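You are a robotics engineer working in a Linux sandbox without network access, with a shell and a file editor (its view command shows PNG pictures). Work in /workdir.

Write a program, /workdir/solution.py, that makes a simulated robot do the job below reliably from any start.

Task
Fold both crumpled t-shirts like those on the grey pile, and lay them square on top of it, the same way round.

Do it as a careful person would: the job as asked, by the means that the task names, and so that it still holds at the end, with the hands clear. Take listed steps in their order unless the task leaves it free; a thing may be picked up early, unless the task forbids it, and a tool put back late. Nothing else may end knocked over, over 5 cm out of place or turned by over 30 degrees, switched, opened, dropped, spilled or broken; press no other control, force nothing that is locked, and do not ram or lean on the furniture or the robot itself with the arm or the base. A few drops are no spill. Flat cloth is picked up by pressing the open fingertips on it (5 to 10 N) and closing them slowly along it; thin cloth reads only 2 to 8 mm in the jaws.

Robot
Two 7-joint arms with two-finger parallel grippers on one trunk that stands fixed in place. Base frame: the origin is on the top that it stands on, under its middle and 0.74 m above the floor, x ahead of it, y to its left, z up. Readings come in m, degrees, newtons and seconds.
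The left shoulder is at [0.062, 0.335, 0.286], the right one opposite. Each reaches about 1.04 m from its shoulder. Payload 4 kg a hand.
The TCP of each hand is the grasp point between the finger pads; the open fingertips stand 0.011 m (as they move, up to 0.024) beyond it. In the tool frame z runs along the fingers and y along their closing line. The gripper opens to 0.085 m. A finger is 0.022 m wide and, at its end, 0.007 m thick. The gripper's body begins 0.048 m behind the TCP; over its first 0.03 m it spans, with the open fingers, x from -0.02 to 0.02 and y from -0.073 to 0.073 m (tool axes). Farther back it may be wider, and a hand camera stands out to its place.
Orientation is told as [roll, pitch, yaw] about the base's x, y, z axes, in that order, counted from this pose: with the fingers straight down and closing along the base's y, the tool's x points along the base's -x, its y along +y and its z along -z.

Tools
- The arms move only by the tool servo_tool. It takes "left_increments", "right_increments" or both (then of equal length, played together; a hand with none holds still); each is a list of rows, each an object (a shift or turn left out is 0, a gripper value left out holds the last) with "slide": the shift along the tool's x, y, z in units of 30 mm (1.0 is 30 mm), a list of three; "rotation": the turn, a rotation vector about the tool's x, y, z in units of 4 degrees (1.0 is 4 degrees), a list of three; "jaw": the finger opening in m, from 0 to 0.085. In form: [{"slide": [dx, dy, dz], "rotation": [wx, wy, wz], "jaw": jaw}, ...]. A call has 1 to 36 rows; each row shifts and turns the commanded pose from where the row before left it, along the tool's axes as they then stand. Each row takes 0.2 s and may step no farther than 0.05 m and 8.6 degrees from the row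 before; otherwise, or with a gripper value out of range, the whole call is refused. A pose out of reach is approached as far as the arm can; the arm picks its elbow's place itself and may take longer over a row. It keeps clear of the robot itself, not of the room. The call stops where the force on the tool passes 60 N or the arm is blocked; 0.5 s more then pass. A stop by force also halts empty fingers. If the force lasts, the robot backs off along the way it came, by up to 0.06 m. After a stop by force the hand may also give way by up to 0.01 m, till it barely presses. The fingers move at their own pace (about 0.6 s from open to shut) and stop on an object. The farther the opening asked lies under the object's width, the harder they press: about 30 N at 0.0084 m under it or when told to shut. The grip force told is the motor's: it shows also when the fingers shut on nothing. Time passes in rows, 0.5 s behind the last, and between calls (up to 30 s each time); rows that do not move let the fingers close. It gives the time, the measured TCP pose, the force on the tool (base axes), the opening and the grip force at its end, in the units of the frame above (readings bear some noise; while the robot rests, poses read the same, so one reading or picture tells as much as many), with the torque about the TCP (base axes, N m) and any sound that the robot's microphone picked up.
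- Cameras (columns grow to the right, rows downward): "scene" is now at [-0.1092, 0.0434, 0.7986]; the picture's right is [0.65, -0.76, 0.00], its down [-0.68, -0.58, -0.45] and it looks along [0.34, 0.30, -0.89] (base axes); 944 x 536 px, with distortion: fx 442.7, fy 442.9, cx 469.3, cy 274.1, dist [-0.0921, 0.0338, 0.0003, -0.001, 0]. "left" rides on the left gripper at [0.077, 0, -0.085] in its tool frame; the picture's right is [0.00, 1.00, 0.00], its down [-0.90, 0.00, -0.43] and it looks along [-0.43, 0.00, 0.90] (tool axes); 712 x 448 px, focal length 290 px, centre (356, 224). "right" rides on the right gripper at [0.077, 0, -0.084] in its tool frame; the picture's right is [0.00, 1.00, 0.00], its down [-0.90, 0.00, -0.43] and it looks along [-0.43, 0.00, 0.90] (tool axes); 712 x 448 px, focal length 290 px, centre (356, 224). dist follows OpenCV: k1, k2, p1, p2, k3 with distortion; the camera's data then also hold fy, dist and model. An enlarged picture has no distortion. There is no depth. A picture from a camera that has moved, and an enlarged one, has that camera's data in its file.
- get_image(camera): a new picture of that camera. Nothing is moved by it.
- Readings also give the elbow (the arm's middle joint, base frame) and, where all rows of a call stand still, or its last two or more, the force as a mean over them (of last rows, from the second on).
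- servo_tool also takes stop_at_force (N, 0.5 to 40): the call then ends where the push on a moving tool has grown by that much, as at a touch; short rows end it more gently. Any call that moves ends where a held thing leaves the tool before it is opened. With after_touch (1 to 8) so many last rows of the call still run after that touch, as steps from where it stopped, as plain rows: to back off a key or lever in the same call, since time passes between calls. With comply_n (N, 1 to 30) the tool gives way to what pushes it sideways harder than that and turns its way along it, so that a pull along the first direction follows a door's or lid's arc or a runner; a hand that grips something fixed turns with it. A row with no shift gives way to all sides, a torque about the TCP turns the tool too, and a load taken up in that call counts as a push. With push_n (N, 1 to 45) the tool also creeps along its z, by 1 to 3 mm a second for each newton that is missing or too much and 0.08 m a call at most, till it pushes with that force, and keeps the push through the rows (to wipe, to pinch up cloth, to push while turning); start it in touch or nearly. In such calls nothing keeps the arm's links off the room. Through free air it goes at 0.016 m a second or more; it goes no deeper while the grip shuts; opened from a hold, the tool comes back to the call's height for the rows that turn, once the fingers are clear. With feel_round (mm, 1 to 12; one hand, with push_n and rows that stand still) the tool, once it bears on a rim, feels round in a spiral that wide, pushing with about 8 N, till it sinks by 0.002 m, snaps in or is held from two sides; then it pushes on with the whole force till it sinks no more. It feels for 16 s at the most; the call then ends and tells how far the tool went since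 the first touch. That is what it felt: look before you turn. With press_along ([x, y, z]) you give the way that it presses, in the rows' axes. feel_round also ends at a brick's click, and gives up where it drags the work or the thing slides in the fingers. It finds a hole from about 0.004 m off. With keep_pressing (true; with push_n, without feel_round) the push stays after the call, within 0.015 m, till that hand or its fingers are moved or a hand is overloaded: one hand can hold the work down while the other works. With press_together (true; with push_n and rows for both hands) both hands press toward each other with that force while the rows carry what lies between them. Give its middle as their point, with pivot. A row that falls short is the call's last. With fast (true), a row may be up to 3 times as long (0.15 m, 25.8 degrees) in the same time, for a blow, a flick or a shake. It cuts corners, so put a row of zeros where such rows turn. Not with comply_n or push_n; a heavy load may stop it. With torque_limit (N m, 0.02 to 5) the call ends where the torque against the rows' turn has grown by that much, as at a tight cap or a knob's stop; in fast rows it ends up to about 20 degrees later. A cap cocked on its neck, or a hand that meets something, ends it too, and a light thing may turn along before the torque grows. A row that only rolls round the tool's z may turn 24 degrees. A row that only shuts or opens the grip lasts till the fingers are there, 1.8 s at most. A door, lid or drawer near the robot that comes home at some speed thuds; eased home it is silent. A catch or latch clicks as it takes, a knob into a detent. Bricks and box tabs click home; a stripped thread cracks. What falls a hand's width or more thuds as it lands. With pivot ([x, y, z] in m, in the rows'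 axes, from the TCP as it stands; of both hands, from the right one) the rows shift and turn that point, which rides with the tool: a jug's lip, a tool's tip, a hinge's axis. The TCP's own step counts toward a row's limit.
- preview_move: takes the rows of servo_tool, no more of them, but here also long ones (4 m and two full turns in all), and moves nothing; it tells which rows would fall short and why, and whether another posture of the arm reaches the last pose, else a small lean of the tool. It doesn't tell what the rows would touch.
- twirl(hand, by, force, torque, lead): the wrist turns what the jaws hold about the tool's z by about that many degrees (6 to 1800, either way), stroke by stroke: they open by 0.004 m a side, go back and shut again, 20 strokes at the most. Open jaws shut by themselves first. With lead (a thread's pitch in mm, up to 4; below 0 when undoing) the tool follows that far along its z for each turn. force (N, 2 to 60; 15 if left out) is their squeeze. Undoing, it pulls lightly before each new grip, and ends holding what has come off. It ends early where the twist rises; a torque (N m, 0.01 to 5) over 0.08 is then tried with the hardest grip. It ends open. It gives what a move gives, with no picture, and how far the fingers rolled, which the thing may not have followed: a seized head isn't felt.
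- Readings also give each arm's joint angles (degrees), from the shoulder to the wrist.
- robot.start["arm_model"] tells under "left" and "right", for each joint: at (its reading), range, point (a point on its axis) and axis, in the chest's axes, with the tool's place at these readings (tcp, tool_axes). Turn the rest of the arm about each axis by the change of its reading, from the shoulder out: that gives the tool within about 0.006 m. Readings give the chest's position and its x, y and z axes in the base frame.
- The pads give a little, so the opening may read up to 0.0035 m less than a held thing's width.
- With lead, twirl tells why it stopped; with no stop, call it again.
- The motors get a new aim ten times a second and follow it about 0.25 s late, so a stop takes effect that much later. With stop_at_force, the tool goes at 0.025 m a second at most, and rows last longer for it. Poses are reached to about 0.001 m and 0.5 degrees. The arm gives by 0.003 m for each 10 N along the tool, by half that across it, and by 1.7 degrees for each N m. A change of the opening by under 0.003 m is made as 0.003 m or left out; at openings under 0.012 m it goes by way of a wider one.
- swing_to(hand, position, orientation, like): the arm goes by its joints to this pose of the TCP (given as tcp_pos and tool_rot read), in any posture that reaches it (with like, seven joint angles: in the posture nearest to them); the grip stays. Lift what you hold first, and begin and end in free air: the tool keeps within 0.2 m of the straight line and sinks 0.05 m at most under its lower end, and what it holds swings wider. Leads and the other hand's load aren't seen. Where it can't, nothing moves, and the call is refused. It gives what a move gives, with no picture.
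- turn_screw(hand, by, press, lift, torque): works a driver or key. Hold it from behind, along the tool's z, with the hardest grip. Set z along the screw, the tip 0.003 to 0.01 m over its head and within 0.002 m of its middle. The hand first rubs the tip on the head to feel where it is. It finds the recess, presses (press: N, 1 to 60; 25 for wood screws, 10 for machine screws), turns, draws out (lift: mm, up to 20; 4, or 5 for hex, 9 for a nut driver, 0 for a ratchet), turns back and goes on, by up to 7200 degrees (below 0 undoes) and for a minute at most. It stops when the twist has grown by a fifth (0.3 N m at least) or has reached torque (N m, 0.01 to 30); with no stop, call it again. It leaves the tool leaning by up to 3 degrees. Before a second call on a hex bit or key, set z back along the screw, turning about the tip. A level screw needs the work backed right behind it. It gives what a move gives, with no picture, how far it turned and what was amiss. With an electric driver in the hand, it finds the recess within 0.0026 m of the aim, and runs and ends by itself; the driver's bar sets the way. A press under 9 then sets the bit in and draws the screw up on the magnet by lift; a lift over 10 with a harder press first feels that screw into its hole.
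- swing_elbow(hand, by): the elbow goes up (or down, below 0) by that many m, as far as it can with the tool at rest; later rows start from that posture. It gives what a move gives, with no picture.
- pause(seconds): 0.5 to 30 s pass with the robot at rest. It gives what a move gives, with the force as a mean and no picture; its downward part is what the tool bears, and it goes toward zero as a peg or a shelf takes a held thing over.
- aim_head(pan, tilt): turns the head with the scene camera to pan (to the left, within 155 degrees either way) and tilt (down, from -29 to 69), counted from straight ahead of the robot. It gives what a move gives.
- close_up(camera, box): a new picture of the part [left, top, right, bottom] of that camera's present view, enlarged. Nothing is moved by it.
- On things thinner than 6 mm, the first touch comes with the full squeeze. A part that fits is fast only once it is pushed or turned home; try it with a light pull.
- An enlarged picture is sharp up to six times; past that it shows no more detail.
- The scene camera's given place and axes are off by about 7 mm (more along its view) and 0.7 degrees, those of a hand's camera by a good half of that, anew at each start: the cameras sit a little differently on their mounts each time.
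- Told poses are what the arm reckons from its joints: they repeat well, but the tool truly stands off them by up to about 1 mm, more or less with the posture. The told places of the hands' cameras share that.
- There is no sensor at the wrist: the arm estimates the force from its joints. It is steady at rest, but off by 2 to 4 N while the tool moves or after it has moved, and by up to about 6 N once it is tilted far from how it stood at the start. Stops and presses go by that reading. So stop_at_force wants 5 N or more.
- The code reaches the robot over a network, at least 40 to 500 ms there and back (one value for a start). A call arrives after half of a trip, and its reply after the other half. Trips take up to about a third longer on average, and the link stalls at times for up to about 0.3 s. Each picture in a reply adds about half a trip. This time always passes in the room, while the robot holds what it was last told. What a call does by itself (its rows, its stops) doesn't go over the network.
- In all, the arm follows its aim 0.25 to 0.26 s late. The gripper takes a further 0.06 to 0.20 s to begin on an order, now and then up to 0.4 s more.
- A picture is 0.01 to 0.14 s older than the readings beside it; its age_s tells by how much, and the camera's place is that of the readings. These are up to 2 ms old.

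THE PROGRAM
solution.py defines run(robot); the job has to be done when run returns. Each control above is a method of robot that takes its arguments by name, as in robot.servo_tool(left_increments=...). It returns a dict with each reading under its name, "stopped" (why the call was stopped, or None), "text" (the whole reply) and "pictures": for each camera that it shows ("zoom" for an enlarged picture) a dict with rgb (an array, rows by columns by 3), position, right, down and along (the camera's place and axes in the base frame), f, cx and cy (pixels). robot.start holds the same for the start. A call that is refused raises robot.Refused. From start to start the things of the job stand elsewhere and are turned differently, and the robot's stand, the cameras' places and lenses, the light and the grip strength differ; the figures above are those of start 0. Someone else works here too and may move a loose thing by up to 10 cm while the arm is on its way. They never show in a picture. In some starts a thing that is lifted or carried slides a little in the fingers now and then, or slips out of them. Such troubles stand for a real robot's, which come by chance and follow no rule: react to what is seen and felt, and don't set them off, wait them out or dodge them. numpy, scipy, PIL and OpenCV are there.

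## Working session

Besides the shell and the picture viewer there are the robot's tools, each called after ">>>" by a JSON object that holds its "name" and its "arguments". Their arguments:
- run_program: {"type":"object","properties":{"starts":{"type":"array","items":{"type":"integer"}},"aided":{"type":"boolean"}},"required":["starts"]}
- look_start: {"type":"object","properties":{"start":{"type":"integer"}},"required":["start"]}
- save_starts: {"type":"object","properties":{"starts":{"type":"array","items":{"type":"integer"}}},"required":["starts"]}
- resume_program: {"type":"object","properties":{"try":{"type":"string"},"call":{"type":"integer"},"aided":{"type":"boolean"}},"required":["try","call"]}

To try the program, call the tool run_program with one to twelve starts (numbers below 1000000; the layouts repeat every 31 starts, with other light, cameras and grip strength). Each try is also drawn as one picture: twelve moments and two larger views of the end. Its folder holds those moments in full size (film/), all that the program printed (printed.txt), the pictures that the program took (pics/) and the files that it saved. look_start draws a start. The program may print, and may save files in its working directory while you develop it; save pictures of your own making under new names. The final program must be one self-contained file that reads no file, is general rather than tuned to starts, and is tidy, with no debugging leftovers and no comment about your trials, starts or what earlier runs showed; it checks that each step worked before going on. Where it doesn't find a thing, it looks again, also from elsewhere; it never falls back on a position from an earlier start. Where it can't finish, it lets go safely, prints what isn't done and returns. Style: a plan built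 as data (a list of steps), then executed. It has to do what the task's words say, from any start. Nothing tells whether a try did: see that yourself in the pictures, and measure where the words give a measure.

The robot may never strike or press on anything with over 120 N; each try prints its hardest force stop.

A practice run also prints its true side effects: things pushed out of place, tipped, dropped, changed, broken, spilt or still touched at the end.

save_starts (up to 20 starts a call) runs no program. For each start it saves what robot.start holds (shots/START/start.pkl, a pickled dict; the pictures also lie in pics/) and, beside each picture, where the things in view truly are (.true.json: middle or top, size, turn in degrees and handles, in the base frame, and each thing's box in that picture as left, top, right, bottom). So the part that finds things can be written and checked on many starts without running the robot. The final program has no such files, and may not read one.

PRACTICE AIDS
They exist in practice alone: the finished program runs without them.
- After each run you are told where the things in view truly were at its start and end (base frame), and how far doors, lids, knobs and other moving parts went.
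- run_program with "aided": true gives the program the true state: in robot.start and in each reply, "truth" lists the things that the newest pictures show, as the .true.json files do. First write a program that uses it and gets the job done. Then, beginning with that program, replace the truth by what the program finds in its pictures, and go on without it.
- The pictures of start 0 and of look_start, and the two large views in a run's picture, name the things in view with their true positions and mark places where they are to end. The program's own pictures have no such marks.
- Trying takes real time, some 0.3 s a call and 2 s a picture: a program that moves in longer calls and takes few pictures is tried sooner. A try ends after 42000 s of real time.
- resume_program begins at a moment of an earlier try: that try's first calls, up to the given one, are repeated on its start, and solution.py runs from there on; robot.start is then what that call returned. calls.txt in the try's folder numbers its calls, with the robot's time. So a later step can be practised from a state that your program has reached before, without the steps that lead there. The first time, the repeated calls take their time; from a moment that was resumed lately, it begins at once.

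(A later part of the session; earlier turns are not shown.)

```bash
cd /workdir && ls && wc -l src/*.py
```

```text
dev
pics
runs
shots
solution.py
src
start0
  407 src/10_arms.py
  184 src/20_sight.py
  168 src/25_shirt.py
  117 src/30_moves.py
  113 src/35_eyes.py
  185 src/40_places.py
  325 src/50_job.py
 1499 total
```

```bash
cd /workdir && cat src/10_arms.py
```

```text
import itertools
from dataclasses import dataclass, field, replace

import cv2
import numpy as np
from scipy import ndimage
from scipy.spatial import cKDTree
from scipy.spatial.transform import Rotation

HANDS = ("left", "right")
UP = np.array([0.0, 0.0, 1.0])


class Setback(Exception):
    """A step did not work out; the things have to be looked at again."""


def other(hand):
    return HANDS[1 - HANDS.index(hand)]


def norm(v):
    return np.linalg.norm(v, axis=-1)


def unit(v):
    return np.asarray(v, float) / (norm(v)[..., None] + 1e-12)


def heading(degrees):
    return np.stack([np.cos(np.radians(degrees)), np.sin(np.radians(degrees))], -1)


def bearing(v):
    v = np.asarray(v)
    return np.degrees(np.arctan2(v[..., 1], v[..., 0]))


def wrap(degrees, period=360.0):
    return (degrees + period / 2) % period - period / 2


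def left_of(v):
    return np.stack([-v[..., 1], v[..., 0]], -1)


def at(xy, z):
    return np.array([xy[0], xy[1], z])


def excess(x):
    return np.maximum(x, 0.0)


# ------------------------------------------------------------------ arm geometry

FINGERS_DOWN = np.diag([-1.0, 1.0, -1.0])
SHOULDER = {"left": np.array([0.06, 0.33, 0.286]), "right": np.array([0.06, -0.33, 0.286])}
UPPER_ARM, FOREARM, WRIST_TO_TIP = 0.421, 0.314, 0.333
TCP_TO_TIP = 0.0235  # with the fingers nearly shut

# Balls that wrap the hand (tool axes, from the fingertips), the arm and the head's post.
HAND_BALLS = np.array([[0, 0, -0.015, 0.022], [0, -0.035, -0.08, 0.036], [0, 0.035, -0.08, 0.036],
                       [0.077, 0, -0.11, 0.022], [0, 0, -0.12, 0.045], [0.02, 0, -0.19, 0.063],
                       [0, 0, -0.265, 0.05], [0, 0, -0.333, 0.055]])
ARM_RADII = np.r_[HAND_BALLS[:, 3], 0.05, 0.05, 0.055, 0.075, 0.055, 0.05, 0.05, 0.07, 0.05, 0.05]
POST_BALLS = np.array([[0, 0, 0.03, 0.048], [0.03, 0, 0.1, 0.045], [-0.03, 0, 0.1, 0.05]]
                      + [[0.005 - 0.2 * z, 0, z, 0.035] for z in np.arange(0.17, 0.8, 0.07)]
                      + [[-0.12, 0, 0.82, 0.08]])
STAND_BALLS = np.array([[*SHOULDER[hand][:2], z, 0.05] for hand in HANDS for z in (0.02, 0.085, 0.15, 0.215, 0.28)])


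def tool_axes(closing, lean):
    """Tool axes for a closing line's bearing and the wrist's lean (a level vector, degrees)."""
    lean = np.asarray(lean, float)
    line = heading(np.broadcast_to(closing, lean.shape[:-1]))
    upright = np.zeros(lean.shape[:-1] + (3, 3))
    upright[..., :2, 0], upright[..., :2, 1], upright[..., 2, 2] = left_of(line), line, -1
    turn = np.concatenate([left_of(lean), np.zeros_like(lean[..., :1])], -1).reshape(-1, 3)
    return Rotation.from_rotvec(turn, degrees=True).as_matrix().reshape(upright.shape) @ upright


def posture(hand, tip, axes):
    """Elbow-up joint angles, the wrist's distance from the shoulder and the arm's balls."""
    shoulder = SHOULDER[hand]
    wrist = tip - WRIST_TO_TIP * axes[..., 2]
    span = wrist - shoulder
    reach, out = norm(span), unit(span * [1, 1, 0])
    bend = np.arccos(np.clip((reach ** 2 - UPPER_ARM ** 2 - FOREARM ** 2)
                             / (2 * UPPER_ARM * FOREARM), -0.99, 0.99))
    pitch = (np.arctan2(norm(span[..., :2]), span[..., 2])
             - np.arctan2(FOREARM * np.sin(bend), UPPER_ARM + FOREARM * np.cos(bend)))

    def pitched(angle):
        return out * np.sin(angle)[..., None] + UP * np.cos(angle)[..., None]

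    elbow = shoulder + UPPER_ARM * pitched(pitch)
    forearm = np.stack([pitched(pitch + bend + np.pi / 2), np.cross(UP, out), pitched(pitch + bend)], -2)
    m = forearm @ (axes * [-1, -1, 1])
    twist = np.arctan2(m[..., 1, 2], m[..., 0, 2])
    roll = np.arctan2(m[..., 1, 0] - m[..., 0, 1], m[..., 0, 0] + m[..., 1, 1]) - twist
    sign = 1 if hand == "left" else -1
    joints = np.degrees(np.stack([-sign * np.arctan2(out[..., 1], out[..., 0]), pitch, 0 * pitch, bend,
                                  sign * twist, np.arccos(np.clip(m[..., 2, 2], -1, 1)), sign * roll], -1))
    links = ([wrist + (elbow - wrist) * t for t in (0.25, 0.5, 0.75, 1)]
             + [elbow + (shoulder - elbow) * t for t in (0.25, 0.5, 0.75, 1)]
             + [0 * elbow + at(shoulder, z) for z in (0.16, 0.05)])
    balls = np.concatenate([tip[..., None, :] + HAND_BALLS[:, :3] @ np.swapaxes(axes, -1, -2),
                            np.stack(links, -2)], -2)
    return wrap(joints), reach, balls


def parked_pose(hand, outward=0):
    """A pose out of the way, ahead of the shoulder or turned outward from there."""
    azimuth = outward if hand == "left" else -outward
    return at(SHOULDER[hand][:2] + 0.44 * heading(azimuth), 0.3), tool_axes(azimuth - 90, np.zeros(2))


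def parked_balls(hand):
    return np.c_[posture(hand, *parked_pose(hand))[2], ARM_RADII]


def gaps(balls, radii, others, other_radii):
    """For each ball, its clearance from the nearest of the others."""
    square = ((balls ** 2).sum(-1)[..., :, None] + (others ** 2).sum(-1)[..., None, :]
              - 2 * balls @ np.swapaxes(others, -1, -2))
    return (np.sqrt(excess(square)) - other_radii).min(-1) - radii


@dataclass
class Room:
    """What the arms keep clear of: walls as (outward normal, offset), and balls."""
    walls: list = field(default_factory=list)
    balls: np.ndarray = field(default_factory=lambda: np.zeros((0, 4)))

    def plus(self, balls):
        return Room(self.walls, np.vstack([self.balls, balls]))


def strain(hand, tip, axes, room):
    """How near a pose comes to the arm's limits (0 at ease, 1 at the limit), with its posture."""
    joints, reach, balls = posture(hand, tip, axes)
    fixed = np.vstack([POST_BALLS, STAND_BALLS, room.balls])
    limits = np.stack([(reach - 0.69) / 0.038, (0.285 - reach) / 0.03, (np.abs(joints[..., 0]) - 150) / 20,
                       -joints[..., 1] / 22, (np.abs(joints[..., 4]) - 60) / 60, (joints[..., 5] - 104) / 12,
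                       (0.24 - norm(balls[..., 7, :2] - SHOULDER[hand][:2])) / 0.07,
                       (0.07 - balls[..., 3, 2]) / 0.025], -1)
    parts = [limits, (0.03 - gaps(balls[..., :13, :], ARM_RADII[:13], fixed[:, :3], fixed[:, 3])) / 0.03]
    parts += [(0.05 - (offset - balls[..., :13, :2] @ outward - ARM_RADII[:13])) / 0.04
              for outward, offset in room.walls]
    return excess(np.concatenate(parts, -1)), joints, balls


@dataclass
class Key:
    """A place that the fingertips pass on their way."""
    tip: np.ndarray
    closing: float             # bearing of the line along which the fingers close
    level: float = 0.0         # how much it matters that both fingertips are at one height
    speed: float = 0.2         # of the move that leads here
    lean: np.ndarray = field(default_factory=lambda: np.zeros(2))
    firm: float = 0.0          # how much it matters that the lean stays as given

    @property
    def axes(self):
        return tool_axes(self.closing, self.lean)

    def moved(self, shift, **changes):
        return replace(self, tip=self.tip + shift, **changes)


@dataclass
class Fit:
    """Paths of the hands with their cost and their worst strain."""
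    cost: float
    worst: float
    paths: dict

    @property
    def feasible(self):
        return self.worst <= 1


def with_midpoints(values, axis=0):
    values = np.moveaxis(np.asarray(values, float), axis, 0)
    dense = np.repeat(values, 2, 0)
    return np.moveaxis((dense[:-1] + dense[1:]) / 2, 0, axis)


def fit_leans(paths, room, rounds=12, guess=None):
    """Leans the hands along their paths so that the arms reach and stay apart; the guess is an earlier fit."""
    hands = list(paths)
    if len(hands) == 1:
        room = room.plus(parked_balls(other(hands[0])))
    tips, closing, wanted, level, firm = (
        np.array([[getattr(key, name) for key in paths[h]] for h in hands], float)
        for name in ("tip", "closing", "lean", "level", "firm"))
    steps = norm(np.diff(tips, axis=1))[..., None]

    def residuals(leans):
        dense = with_midpoints(leans, 2)
        strains, arms, rolls = [], [], []
        for i, hand in enumerate(hands):
            axes = tool_axes(with_midpoints(closing[i]), dense[:, i])
            near, joints, balls = strain(hand, with_midpoints(tips[i]) + 0 * axes[..., 0], axes, room)
            strains += [near, excess(norm(dense[:, i]) - 50)[..., None] / 20]
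            arms.append(balls)
            rolls.append(np.abs(np.unwrap(joints[0, :, 6], period=360)).max())
        if len(hands) == 2:
            strains.append(excess(0.033 - gaps(arms[0], ARM_RADII, arms[1], ARM_RADII)) / 0.027)
        strains = np.concatenate(strains, -1)
        parts = [strains, (leans - wanted) * (1 / 50 + firm[..., None] / 3),
                 (leans * heading(closing)).sum(-1) * level / 5, np.diff(leans, axis=2) / (3 + 200 * steps)]
        return np.hstack([p.reshape(len(leans), -1) for p in parts]), strains[0].max(), np.array(rolls)

    out = tips[..., :2] - np.array([SHOULDER[h][:2] for h in hands])[:, None]
    leans = wanted + unit(out) * (np.clip((0.45 - norm(out)) * 100, -30, 30) * (firm == 0))[..., None]
    if guess:
        leans = np.array([[key.lean for key in guess.paths[h]] for h in hands])
    probes = np.vstack([np.zeros(leans.size), 0.2 * np.eye(leans.size)]).reshape((-1,) + leans.shape)
    for _ in range(rounds):
        r = residuals(leans + probes)[0]
        step = -np.linalg.lstsq((r[1:] - r[0]).T / 0.2, r[0], rcond=None)[0].reshape(leans.shape)
        tries = np.array([leans + np.clip(step, -20, 20) * s for s in (0, 0.1, 0.4, 1)])
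        costs = (residuals(tries)[0] ** 2).sum(1)
        leans = tries[costs.argmin()]
        if costs.min() > 0.98 * costs[0]:
            break
    r, worst, rolls = residuals(leans[None])
    rolled = excess(rolls - 125) / 35
    fitted = {h: [replace(key, lean=lean) for key, lean in zip(paths[h], leans[i])] for i, h in enumerate(hands)}
    worst = max(worst, rolled.max())
    return Fit((r ** 2).sum() + (2 * rolled ** 2 + rolls / 1000 + 1000 * excess(rolled - 1)).sum()
               + 100 * excess(worst - 1) * (rounds > 0), worst, fitted)


def feasible_fits(ways, room, extra_cost=0.0):
    """Those ways (hand: keys) to make a move that the arms can follow, each hand its easier way round."""
    fits = []
    for paths in ways:
        flipped = [{hand: [replace(key, closing=key.closing + flip) for key in keys]
                    for (hand, keys), flip in zip(paths.items(), flips)}
                   for flips in itertools.product((0, 180), repeat=len(paths))]
        fit = None
        for rounds in (2, 10):
            option = min(flipped, key=lambda option: fit_leans(option, room, 0, fit).cost)
            fit = fit_leans(option, room, rounds, fit)
        if fit.feasible:
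            fits.append(replace(fit, cost=fit.cost + extra_cost))
    return sorted(fits, key=lambda fit: fit.cost)


def easiest(options, room, count=40):
    """The feasible fits of the cheapest options (cost, ways), the easiest first."""
    fits = []
    for cost, ways in sorted(options, key=lambda option: option[0])[:count]:
        if cost == np.inf or len(fits) >= 3 and cost > fits[0].cost:
            break
        fits = sorted(fits + feasible_fits(ways, room, cost), key=lambda fit: fit.cost)
    return fits


# ------------------------------------------------------------------ moving

ROW_SECONDS, ROW_DEGREES, ROWS_PER_CALL = 0.2, 8.0, 36
THINNEST_GRIP, THICKEST_GRIP, LET_GO, WIDE_OPEN = 0.0007, 0.02, 0.026, 0.085


class Arms:
    """Moves the hands and keeps their commanded poses and the latest readings."""

    def __init__(self, robot):
        self.robot = robot
        self.readings = dict(robot.start)
        self.aim = {hand: self.measured(hand) for hand in HANDS}

    def call(self, control, **arguments):
        reply = getattr(self.robot, control)(**arguments)
        self.readings.update(reply)
        return reply

    def measured(self, hand):
        axes = Rotation.from_euler("xyz", self.readings[hand + "_tool_rot"], degrees=True).as_matrix()
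        axes = axes @ FINGERS_DOWN
        return self.readings[hand + "_tcp_pos"] + TCP_TO_TIP * axes[:, 2], axes

    def tip(self, hand):
        return self.aim[hand][0]

    def opening(self, hand):
        return self.readings[hand + "_width"]

    def holds(self, hand):
        return THINNEST_GRIP < self.opening(hand) < THICKEST_GRIP

    def key(self, hand):
        """The hand's commanded pose as a key."""
        tip, axes = self.aim[hand]
        lean = -unit(axes[:2, 2]) * np.degrees(np.arccos(min(-axes[2, 2], 1)))
        upright = tool_axes(90, lean).T @ axes
        return Key(tip, bearing(FINGERS_DOWN @ upright[:, 1]), lean=lean, firm=1)

    @staticmethod
    def rows(start, poses):
        """Rows of increments that lead from a pose through poses (fingertip, axes, opening or None)."""
        (tip, axes), rows = start, []
        for next_tip, next_axes, jaw in poses:
            shift = next_tip - tip - TCP_TO_TIP * (next_axes[:, 2] - axes[:, 2])
            turn = Rotation.from_matrix(axes.T @ next_axes).as_rotvec(degrees=True)
            rows.append({"slide": (axes.T @ shift / 0.03).tolist(), "rotation": (turn / 4).tolist()})
            if jaw is not None:
                rows[-1]["jaw"] = float(jaw)
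            tip, axes = next_tip, next_axes
        return rows

    def play(self, poses, **options):
        """Plays one pose a row for each hand given; raises Setback where the arms fall short."""
        for first in range(0, len(next(iter(poses.values()))), ROWS_PER_CALL):
            part = {h: p[first:first + ROWS_PER_CALL] for h, p in poses.items()}
            reply = self.call("servo_tool", **options,
                              **{h + "_increments": self.rows(self.aim[h], p) for h, p in part.items()})
            if reply["stopped"] or "out of reach" in reply["text"]:
                self.aim.update({h: self.measured(h) for h in part})
                raise Setback(reply["stopped"] or "a pose was out of reach")
            self.aim.update({h: p[-1][:2] for h, p in part.items()})

    def poses_along(self, paths):
        """Cuts the hands' paths of keys into poses a row apart."""
        poses = {hand: [(*self.aim[hand], None)] for hand in paths}
        for keys in zip(*paths.values()):
            legs, count = {}, 1
            for hand, key in zip(paths, keys):
                tip, axes, _ = poses[hand][-1]
                turn = Rotation.from_matrix(axes.T @ key.axes).as_rotvec()
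                legs[hand] = tip, axes, key.tip - tip, turn
                length = norm(key.tip - tip) + TCP_TO_TIP * norm(turn)
                count = max(count, length / (key.speed * ROW_SECONDS), np.degrees(norm(turn)) / ROW_DEGREES)
            for hand, (tip, axes, shift, turn) in legs.items():
                poses[hand] += [(tip + shift * t, axes @ Rotation.from_rotvec(turn * t).as_matrix(), None)
                                for t in np.linspace(0, 1, int(np.ceil(count)) + 1)[1:]]
        return {hand: p[1:] for hand, p in poses.items()}

    def follow(self, paths, **options):
        self.play(self.poses_along(paths), **options)

    def can_follow(self, paths):
        rows = {h + "_increments": self.rows(self.aim[h], [(k.tip, k.axes, None) for k in keys])
                for h, keys in paths.items()}
        return "fall short" not in self.call("preview_move", **rows)["text"]

    def swing(self, hand, tip, axes):
        """Takes an empty hand through free air to a pose, elbow up; tells whether it got there."""
        orientation = Rotation.from_matrix(axes @ FINGERS_DOWN).as_euler("xyz", degrees=True)
        try:
            reply = self.call("swing_to", hand=hand, position=(tip - TCP_TO_TIP * axes[:, 2]).tolist(),
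                              orientation=orientation.tolist(), like=posture(hand, tip, axes)[0].tolist())
        except self.robot.Refused:
            return False
        arrived = not reply["stopped"] and norm(self.measured(hand)[0] - tip) < 0.004
        self.aim[hand] = (tip, axes) if arrived else self.measured(hand)
        return arrived

    def set_jaws(self, hands, opening):
        if any(abs(self.opening(hand) - opening) > 0.003 for hand in hands):
            self.play({hand: [(*self.aim[hand], opening)] for hand in hands})

    def park(self, hand, outward=0):
        tip, axes = parked_pose(hand, outward)
        return norm(self.tip(hand) - tip) < 0.005 or self.swing(hand, tip, axes)

    def go_to_start(self, fits, opening):
        """Takes the hands to the start of the first fit that the robot can follow; gives its paths."""
        for fit in fits[:4]:
            for hand in HANDS:
                self.park(hand)
            self.set_jaws(fit.paths, opening)
            if (all(self.swing(hand, keys[0].tip, keys[0].axes) for hand, keys in fit.paths.items())
                    and self.can_follow(fit.paths)):
                return fit.paths
        raise Setback("the arms find no way to make the move")

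    def touch_down(self, hand, depth):
        """Lowers a hand till it meets something."""
        try:
            self.follow({hand: [self.key(hand).moved(-depth * UP, speed=0.012)]}, stop_at_force=5)
        except Setback:
            return
        raise Setback("the fingers met nothing")

    def pinch(self, keys, opening):
        """Presses the open fingertips on the cloth and closes them slowly along it; tells whether all hold it."""
        self.follow({hand: [key.moved(0.03 * UP)] for hand, key in keys.items()})
        rows = [(0.015, 1), (0.006, 1), (0, 1), (0.0002, 1), (0.0004, 0.75), (0.0006, 0.5), (0.0008, 0.3),
                (0.001, 0), (0.0012, 0), (0.0014, 0), (0.0016, 0), (0.004, 0), (0.012, 0), (0.025, 0)]
        self.play({hand: [(key.tip + UP * (rise + 0.011 * abs(key.axes[2, 0])), key.axes, opening * share)
                          for rise, share in rows] for hand, key in keys.items()})
        return all(self.holds(hand) for hand in keys)

    def release(self, keys, cloth, sweep=0.012):
        """Opens the fingers a little and draws them along their closing line, away from the cloth's middle."""
        rows = [(0.0003, 0), (0.0006, 0), (0.001, 0), (0.0015, 0.3), (0.002, 0.6), (0.015, 1), (0.05, 1)]
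        poses = {}
        for hand, key in keys.items():
            line = heading(key.closing)
            away = line * np.copysign(sweep, line @ (key.tip[:2] - cloth))
            poses[hand] = [(key.tip + at(away * share, rise), key.axes, LET_GO) for rise, share in rows]
        self.play(poses)
```

```bash
cd /workdir && cat src/20_sight.py src/25_shirt.py
```

```text
# ------------------------------------------------------------------ pictures

UNSEEN_EDGE = 1.5


def robot_balls(arms, but=None):
    """Balls (x, y, z, radius) that wrap the robot as it stands, but for one hand."""
    balls = [POST_BALLS[:-2] * [1, 1, 1, 0.9], STAND_BALLS]
    for hand in HANDS:
        tip, axes = arms.measured(hand)
        elbow = np.array(arms.readings[hand + "_elbow"])
        links = np.vstack([np.linspace(SHOULDER[hand], elbow, 14),
                           np.linspace(elbow, tip - WRIST_TO_TIP * axes[:, 2], 10)])
        balls.append(np.c_[links, np.full(len(links), 0.07)])
        if hand != but:
            balls.append(np.c_[tip + HAND_BALLS[:, :3] @ axes.T, np.full(len(HAND_BALLS), 0.075)])
    return np.vstack(balls)


class View:
    """A picture with its camera, and the part of it that the robot leaves free."""

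    def __init__(self, picture, camera, arms, table=None):
        self.rgb, self.table = np.ascontiguousarray(picture["rgb"]), table
        self.place = np.array(picture["position"])
        self.axes = np.array([picture[name] for name in ("right", "down", "along")])
        self.lens = np.array([[picture["f"], 0, picture["cx"]],
                              [0, picture.get("fy", picture["f"]), picture["cy"]], [0, 0, 1]])
        self.distortion = np.array(picture.get("dist", np.zeros(5)), float)
        self.free = np.ones(self.rgb.shape[:2], np.uint8)
        rows, columns = np.indices(self.free.shape)
        rays = self.rays(np.stack([columns, rows], -1)[2::4, 2::4])
        balls = robot_balls(arms, but=camera)
        offsets = balls[:, :3] - self.place
        hidden = (rays @ offsets.T > np.sqrt(excess(norm(offsets) ** 2 - balls[:, 3] ** 2))).any(-1)
        self.free[hidden[rows // 4, columns // 4]] = 0
        if camera in HANDS:
            across, down = (columns - picture["cx"]) / picture["f"], (rows - picture["cy"]) / picture["f"]
            gap = arms.opening(camera) * 4 - 0.05
            self.free[(down > 0.16 + 0.5 * excess(np.abs(across) - 0.55)) & (np.abs(across) > gap)] = 0
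            self.free[down > 0.58] = 0

    def rays(self, pixels):
        flat = cv2.undistortPoints(np.float64(pixels).reshape(-1, 1, 2), self.lens, self.distortion)[:, 0]
        return unit(np.c_[flat, np.ones(len(flat))] @ self.axes).reshape(np.shape(pixels)[:-1] + (3,))

    def chart(self, centre, half, cell, z=0.0, covered=None):
        """The level plane at height z as seen from straight above; 'covered' tells where cloth is expected."""
        steps = np.arange(-half, half, cell)
        places = np.stack(np.meshgrid(steps, steps), -1) + centre
        local = (np.dstack([places, np.full(places.shape[:2], z)]) - self.place) @ self.axes.T
        flat = local[..., :2] / np.maximum(local[..., 2:], 1e-3)
        square = np.minimum((flat ** 2).sum(-1, keepdims=True), 4)
        flat = flat * (1 + self.distortion[0] * square + self.distortion[1] * square ** 2)
        pixels = np.float32(flat * self.lens.diagonal()[:2] + self.lens[:2, 2])
        rgb = cv2.remap(self.rgb, pixels, None, cv2.INTER_LINEAR, borderMode=cv2.BORDER_REPLICATE)
        seen = cv2.remap(self.free, pixels, None, cv2.INTER_NEAREST) > 0
        bare = seen & (self.table.margin(places) > 0) if self.table else seen
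        return Chart(places, rgb, seen, bare & ~covered(places) if covered else bare)


class Chart:
    """A map of colours, told as lightness and tint against the bare table."""

    def __init__(self, places, rgb, seen, bare):
        self.places, self.seen = places, seen
        self.corner, self.cell = places[0, 0], places[0, 1, 0] - places[0, 0, 0]
        tone = np.log(cv2.GaussianBlur(np.float32(rgb), (0, 0), 0.8) + 8)
        if bare.any():
            known = tone[bare]
            tone -= np.median(known[known.sum(1) >= np.percentile(known.sum(1), 70)], axis=0)
        self.light, self.tint = tone.mean(-1), tone[..., ::2] - tone[..., 1:2]
        self.stripe = seen & (self.tint[..., 1] < -0.36) & (self.light > -0.9)

    def fill_from(self, chart):
        """Takes over from another chart of the same places what this one has not seen."""
        gap = ~self.seen
        for name in ("light", "tint", "stripe", "seen"):
            getattr(self, name)[gap] = getattr(chart, name)[gap]

    def cells(self, points):
        return (np.asarray(points) - self.corner) / self.cell

    def sample(self, image, points):
        return ndimage.map_coordinates(np.float32(image), np.moveaxis(self.cells(points), -1, 0)[::-1],
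                                       order=1, mode="nearest")

    def cloth(self, tint):
        """Where cloth of that tint shows; grey cloth where the tint is None."""
        dark = self.seen & (self.light < -0.38)
        if tint is None:
            return dark & (norm(self.tint) < 0.3) & (self.tint[..., 1] - self.tint[..., 0] > 0.06)
        return dark & (self.tint @ unit(tint) > np.maximum(0.42 * norm(tint), 0.85 * norm(self.tint)))

    def patches(self, mask, least=0.008):
        """The connected patches of a mask with their holes filled, the largest first."""
        labels, _ = ndimage.label(ndimage.binary_fill_holes(ndimage.binary_opening(mask)))
        areas = np.bincount(labels.ravel())[1:] * self.cell ** 2
        return [labels == i + 1 for i in np.argsort(-areas) if areas[i] > least]

    def outline(self, patch, step=0.004):
        """Evenly spaced points round a patch, anticlockwise."""
        ring = max(cv2.findContours(np.uint8(patch), cv2.RETR_EXTERNAL, cv2.CHAIN_APPROX_NONE)[0], key=len)
        ring = ndimage.gaussian_filter1d(np.float64(ring[::-1, 0]), 1, axis=0, mode="wrap")
        return resampled(self.corner + ring * self.cell, step)


def resampled(ring, step):
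    ring = np.vstack([ring, ring[:1]])
    along = np.r_[0, np.cumsum(norm(np.diff(ring, axis=0)))]
    return np.stack([np.interp(np.arange(0, along[-1], step), along, ring[:, i]) for i in (0, 1)], -1)


@dataclass
class Table:
    """The top's four edges as outward normals and offsets, the one that the robot faces first."""
    normals: np.ndarray
    offsets: np.ndarray

    def margin(self, points):
        """How far points lie within the edges."""
        return (self.offsets - np.asarray(points) @ self.normals.T).min(-1)

    def refine(self, chart):
        """Corrects the front edge by a closer view of it."""
        near = [(np.array(middle) @ self.normals[0], length) for angle, length, *middle in straight_edges(chart)
                if abs(wrap(angle - bearing(self.normals[0]))) < 3]
        near = [(offset, length) for offset, length in near if abs(offset - self.offsets[0]) < 0.04]
        if near:
            self.offsets[0] = max(near, key=lambda edge: edge[1])[0]

    @property
    def walls(self):
        """Planes that the arms stay behind: a wall may stand at any edge but the front one."""
        return [(normal, max(offset + 0.03, (STAND_BALLS[:, :2] @ normal).max() + 0.14))
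                for normal, offset in zip(self.normals[1:], self.offsets[1:])]


def straight_edges(chart):
    """Straight edges other than those of garments, as (outward bearing, length in sight, x, y)."""
    lines = cv2.createLineSegmentDetector().detect(np.uint8(np.clip(220 + 300 * chart.light, 0, 255)))[0]
    for ends in [] if lines is None else chart.corner + lines.reshape(-1, 2, 2) * chart.cell:
        outward = left_of(unit(ends[1] - ends[0]))
        outward *= np.sign(outward @ ends[0])
        points = np.linspace(*ends, 20)
        inner, outer = (np.median(chart.sample(chart.light, points + d * outward)) for d in (-0.02, 0.02))
        length = norm(ends[1] - ends[0]) * chart.sample(chart.seen, points).mean()
        if inner > -0.42 and length > (0.12 if outer > -0.55 else 0.3):
            yield bearing(outward), length, *ends.mean(0)


def find_table(charts):
    """Finds the top as the nearest long straight edges round the robot's stands."""
    segments = np.array([edge for chart in charts for edge in straight_edges(chart)])
    if not len(segments):
        raise Setback("the table's edges are not in sight")
    angles, lengths, middles = segments[:, 0], segments[:, 1], segments[:, 2:]
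    apart = wrap(angles - angles[:, None], 90)
    votes = (np.abs(apart) < 2.5) * lengths ** 2
    best = votes.sum(1).argmax()
    normals = heading(angles[best] + np.average(apart[best], weights=votes[best]) + np.arange(4) * 90.0)
    reaches, offsets = normals @ middles.T, np.full(4, UNSEEN_EDGE)
    for side in (0, 2, 1, 3) * 2:
        reach, beside = reaches[side], [side - 1, (side + 1) % 4]
        along = ((np.abs(wrap(angles - bearing(normals[side]))) < 3) & (reaches[beside].T < offsets[beside]).all(1)
                 & (reach > (STAND_BALLS[:, :2] @ normals[side]).max() + 0.02))
        support = (np.abs(reach - reach[:, None]) < 0.025) * along * lengths ** 2
        edges = np.flatnonzero(along & (support.sum(1) > 0.3 ** 2))
        offsets[side] = (np.average(reach, weights=support[edges[reach[edges].argmin()]]) if len(edges)
                         else UNSEEN_EDGE)
    spans = offsets + np.roll(offsets, 2)
    front = np.argmax(np.where(spans == spans.min(), normals[:, 0], -2))
    return Table(np.roll(normals, -front, 0), np.roll(offsets, -front))


def find_things(chart, table):
    """The garments on the table: (tint, or None for the grey pile; middle; area in sight)."""
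    on_table = table.margin(chart.places) > 0
    coloured = chart.seen & (chart.light < -0.5) & (norm(chart.tint) > 0.28) & (chart.tint[..., 1] > -0.2)
    things = [(np.median(chart.tint[patch], axis=0), patch) for patch in chart.patches(coloured & on_table, 0.004)]
    things += [(None, patch) for patch in chart.patches(chart.cloth(None) & on_table, 0.006)]
    return [(tint, chart.places[patch].mean(0), patch.sum() * chart.cell ** 2) for tint, patch in things]


# ------------------------------------------------------------------ the shirt's pattern

@dataclass
class Frame:
    """Axes on a garment: 'along' runs toward its collar and 'across' to the left of that."""
    origin: np.ndarray
    collar: float

    @property
    def along(self):
        return heading(self.collar)

    @property
    def across(self):
        return left_of(self.along)

    def place(self, local):
        return self.origin + np.asarray(local) @ [self.along, self.across]

    def local(self, points):
        return (points - self.origin) @ np.transpose([self.along, self.across])

    def carrying(self, local):
        return Frame(self.place(local.origin), self.collar + local.collar)


def mirrored(half):
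    half = np.array(half, float)
    return np.vstack([half * [1, -1], half[::-1]])


def filled(polygon, step=0.03):
    """Points on and within a polygon."""
    grid = np.stack(np.meshgrid(*map(np.arange, polygon.min(0), polygon.max(0), (step, step))), -1).reshape(-1, 2)
    inside = [cv2.pointPolygonTest(np.float32(polygon), point.tolist(), False) > 0 for point in grid]
    return np.vstack([resampled(polygon, step), grid[inside]])


# A flat t-shirt, counted from the middle of its hem.
HALF_BODY, ARMPIT, STRIPE, LENGTH = 0.157, 0.25, 0.262, 0.418
PATTERN = mirrored([(0, HALF_BODY), (ARMPIT, HALF_BODY), (0.245, 0.195), (0.32, 0.235), (0.4, 0.065), (LENGTH, 0.05)])
HEM_MISFIT = 0.025
# Where the sides are folded under: narrower than the result, since the folds ease while it hangs.
FOLD_AT_HEM, FOLD_AT_SHOULDER = 0.078, 0.085
# Where the tucked shirt is taken to be doubled, and how far behind the pile's middle the fingers then end.
WAIST, WAIST_SPREAD, FOLD_BEHIND_MIDDLE = 0.196, 0.045, 0.09


class Sighting:
    """A garment as it lies in a chart."""

    def __init__(self, chart, patch, table):
        self.chart, self.patch, self.table = chart, patch, table
        self.outline = chart.outline(patch)
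        self.middle = chart.places[patch].mean(0)
        self.hidden = chart.sample(ndimage.binary_dilation(~chart.seen, iterations=3), self.outline) > 0.5

    def covers(self, points):
        return self.chart.sample(self.patch, points) > 0.5

    def extent(self, start, direction):
        """How far the cloth reaches from a point on it."""
        steps = np.arange(0, 0.5, 0.001)
        return steps[np.argmin(self.covers(start + steps[:, None] * direction))]

    def on_print(self, points):
        return self.chart.sample(self.patch & (self.chart.stripe | (self.chart.light > -0.38)), points) > 0.5

    def shows_print(self):
        return (self.chart.stripe & self.patch).sum() * self.chart.cell ** 2 > 0.0001

    def stripe(self):
        """A frame on the print's yellow stripe, if all of it shows; the collar may lie either way."""
        for patch in self.chart.patches(self.chart.stripe & self.patch, 0.001)[:1]:
            points = self.chart.places[patch]
            variances, axes = np.linalg.eigh(np.cov(points.T))
            if np.sqrt(12 * variances[1]) > 0.1:
                return Frame(points.mean(0), bearing(axes[:, 0]))
        return None

    def body(self):
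        """The frame of a shirt that lies face up at its full length, else None."""
        frame = self.stripe()
        if frame is None:
            return None
        above, below = (self.extent(frame.origin, side * frame.along) for side in (1, -1))
        if above > below:
            frame, above, below = Frame(frame.origin, frame.collar + 180), below, above
        if not (0.115 < above < 0.17 and STRIPE - 0.04 < below < STRIPE + 0.03):
            return None
        return Frame(frame.place((-STRIPE, 0)), frame.collar)

    def half_widths(self, body, side, levels):
        return np.array([self.extent(body.place((level, 0)), side * body.across) for level in levels])

    def is_open(self, body, side):
        """Whether that side of the body lies spread out."""
        return np.abs(self.half_widths(body, side, (0.06, 0.13, 0.2)) - HALF_BODY).max() < 0.022

    def is_tucked(self, body, side):
        """Whether that side of the body is folded under, with nothing sticking out."""
        widths = self.half_widths(body, side, np.arange(0.05, 0.36, 0.02))
        return 0.055 < widths.min() and widths.max() < 0.11

    def fold_grips(self, body, side):
        """Where to take a flat shirt to tuck a side under: near the hem and near the shoulder."""
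        shift = np.clip(self.half_widths(body, side, [0.06])[0] - HALF_BODY, -0.012, 0.012)
        hem = STRIPE - self.extent(body.place((STRIPE, side * 0.05)), -body.along)
        return body.place([(hem + 0.035, side * (FOLD_AT_HEM + shift)), (0.35, side * FOLD_AT_SHOULDER)])

    def packet(self):
        """The frame on the stripe of a folded shirt, with the corners of its outline in that frame."""
        frame = self.stripe()
        if frame is None:
            raise Setback("the print of the folded shirt does not show")
        if frame.local(self.middle)[0] < 0:
            frame.collar += 180
        local = frame.local(self.outline)
        return frame, local.min(0), local.max(0)

    def corners(self):
        """Indices of the outline's convex corners."""
        before, after = (np.roll(self.outline, shift, 0) - self.outline for shift in (10, -10))
        turn = wrap(bearing(after) - bearing(-before))
        return np.flatnonzero((turn == ndimage.maximum_filter1d(turn, 15, mode="wrap")) & (turn > 45))

    def hem_candidates(self):
        """Pairs of corners a hem's width apart, as (misfit to a straight edge with square sides, corners)."""
        count, sure = len(self.outline), ~self.hidden & (self.table.margin(self.outline) > -0.005)
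        for first, last in itertools.permutations(self.corners(), 2):
            ends = self.outline[[last, first]]
            width = norm(ends[1] - ends[0])
            if abs(width - 2 * HALF_BODY + 0.015) < 0.045 and sure[[first, last]].all():
                local = Frame(ends.mean(0), bearing(ends[1] - ends[0]) - 90).local(self.outline)
                edge = np.arange(first, first + (last - first) % count) % count
                sides = [local[(index + way * np.arange(5, 40)) % count] for index, way in ((first, -1), (last, 1))]
                skews = sorted(np.abs(np.abs(side[:, 1]) - HALF_BODY).mean() + excess(0.15 - side[-1, 0]) / 2 for side in sides)
                bow = np.abs(local[edge, 0]).max() + 0.03 * (~sure[edge]).mean()
                yield bow / 2 + skews[0] + skews[1] / 4 + abs(width - 2 * HALF_BODY + 0.008) / 4, ends

    def hem(self, laid=None):
        """The frame on the hem's middle with its half width, if it shows; 'laid' is where its corners were put."""
        def misfit(candidate):
            as_laid = laid is not None and norm(candidate[1][:, None] - laid).min(1).max() < 0.06
            return candidate[0] - 0.03 * as_laid

        best = min(self.hem_candidates(), key=misfit, default=None)
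        if best is None or misfit(best) > HEM_MISFIT:
            return None
        right, left = best[1]
        return Frame((right + left) / 2, bearing(left - right) - 90), norm(left - right) / 2

    def tips(self):
        """Points just within the outline's tips, the farthest from the middle first."""
        distance = norm(self.outline - self.middle)
        peaks = np.flatnonzero(distance == ndimage.maximum_filter1d(distance, 25, mode="wrap"))
        cloth = self.chart.places[self.patch]
        return [cloth[norm(cloth - self.outline[i]) < 0.028].mean(0) for i in peaks[np.argsort(-distance[peaks])]]

    def end_pairs(self):
        """The two tips farthest apart; then the tip farthest aside from these, paired with each of them."""
        tips = np.array([tip for tip in self.tips() if self.table.margin(tip) > 0.015] or [self.middle])
        first, last = max(itertools.product(tips, repeat=2), key=lambda pair: norm(pair[1] - pair[0]))
        apex = tips[np.abs((tips - first) @ left_of(last - first)).argmax()]
        ends = sorted((first, last), key=lambda end: -norm(end - apex))
        return np.array([(first, last)] + [(apex, end) for end in ends])
```

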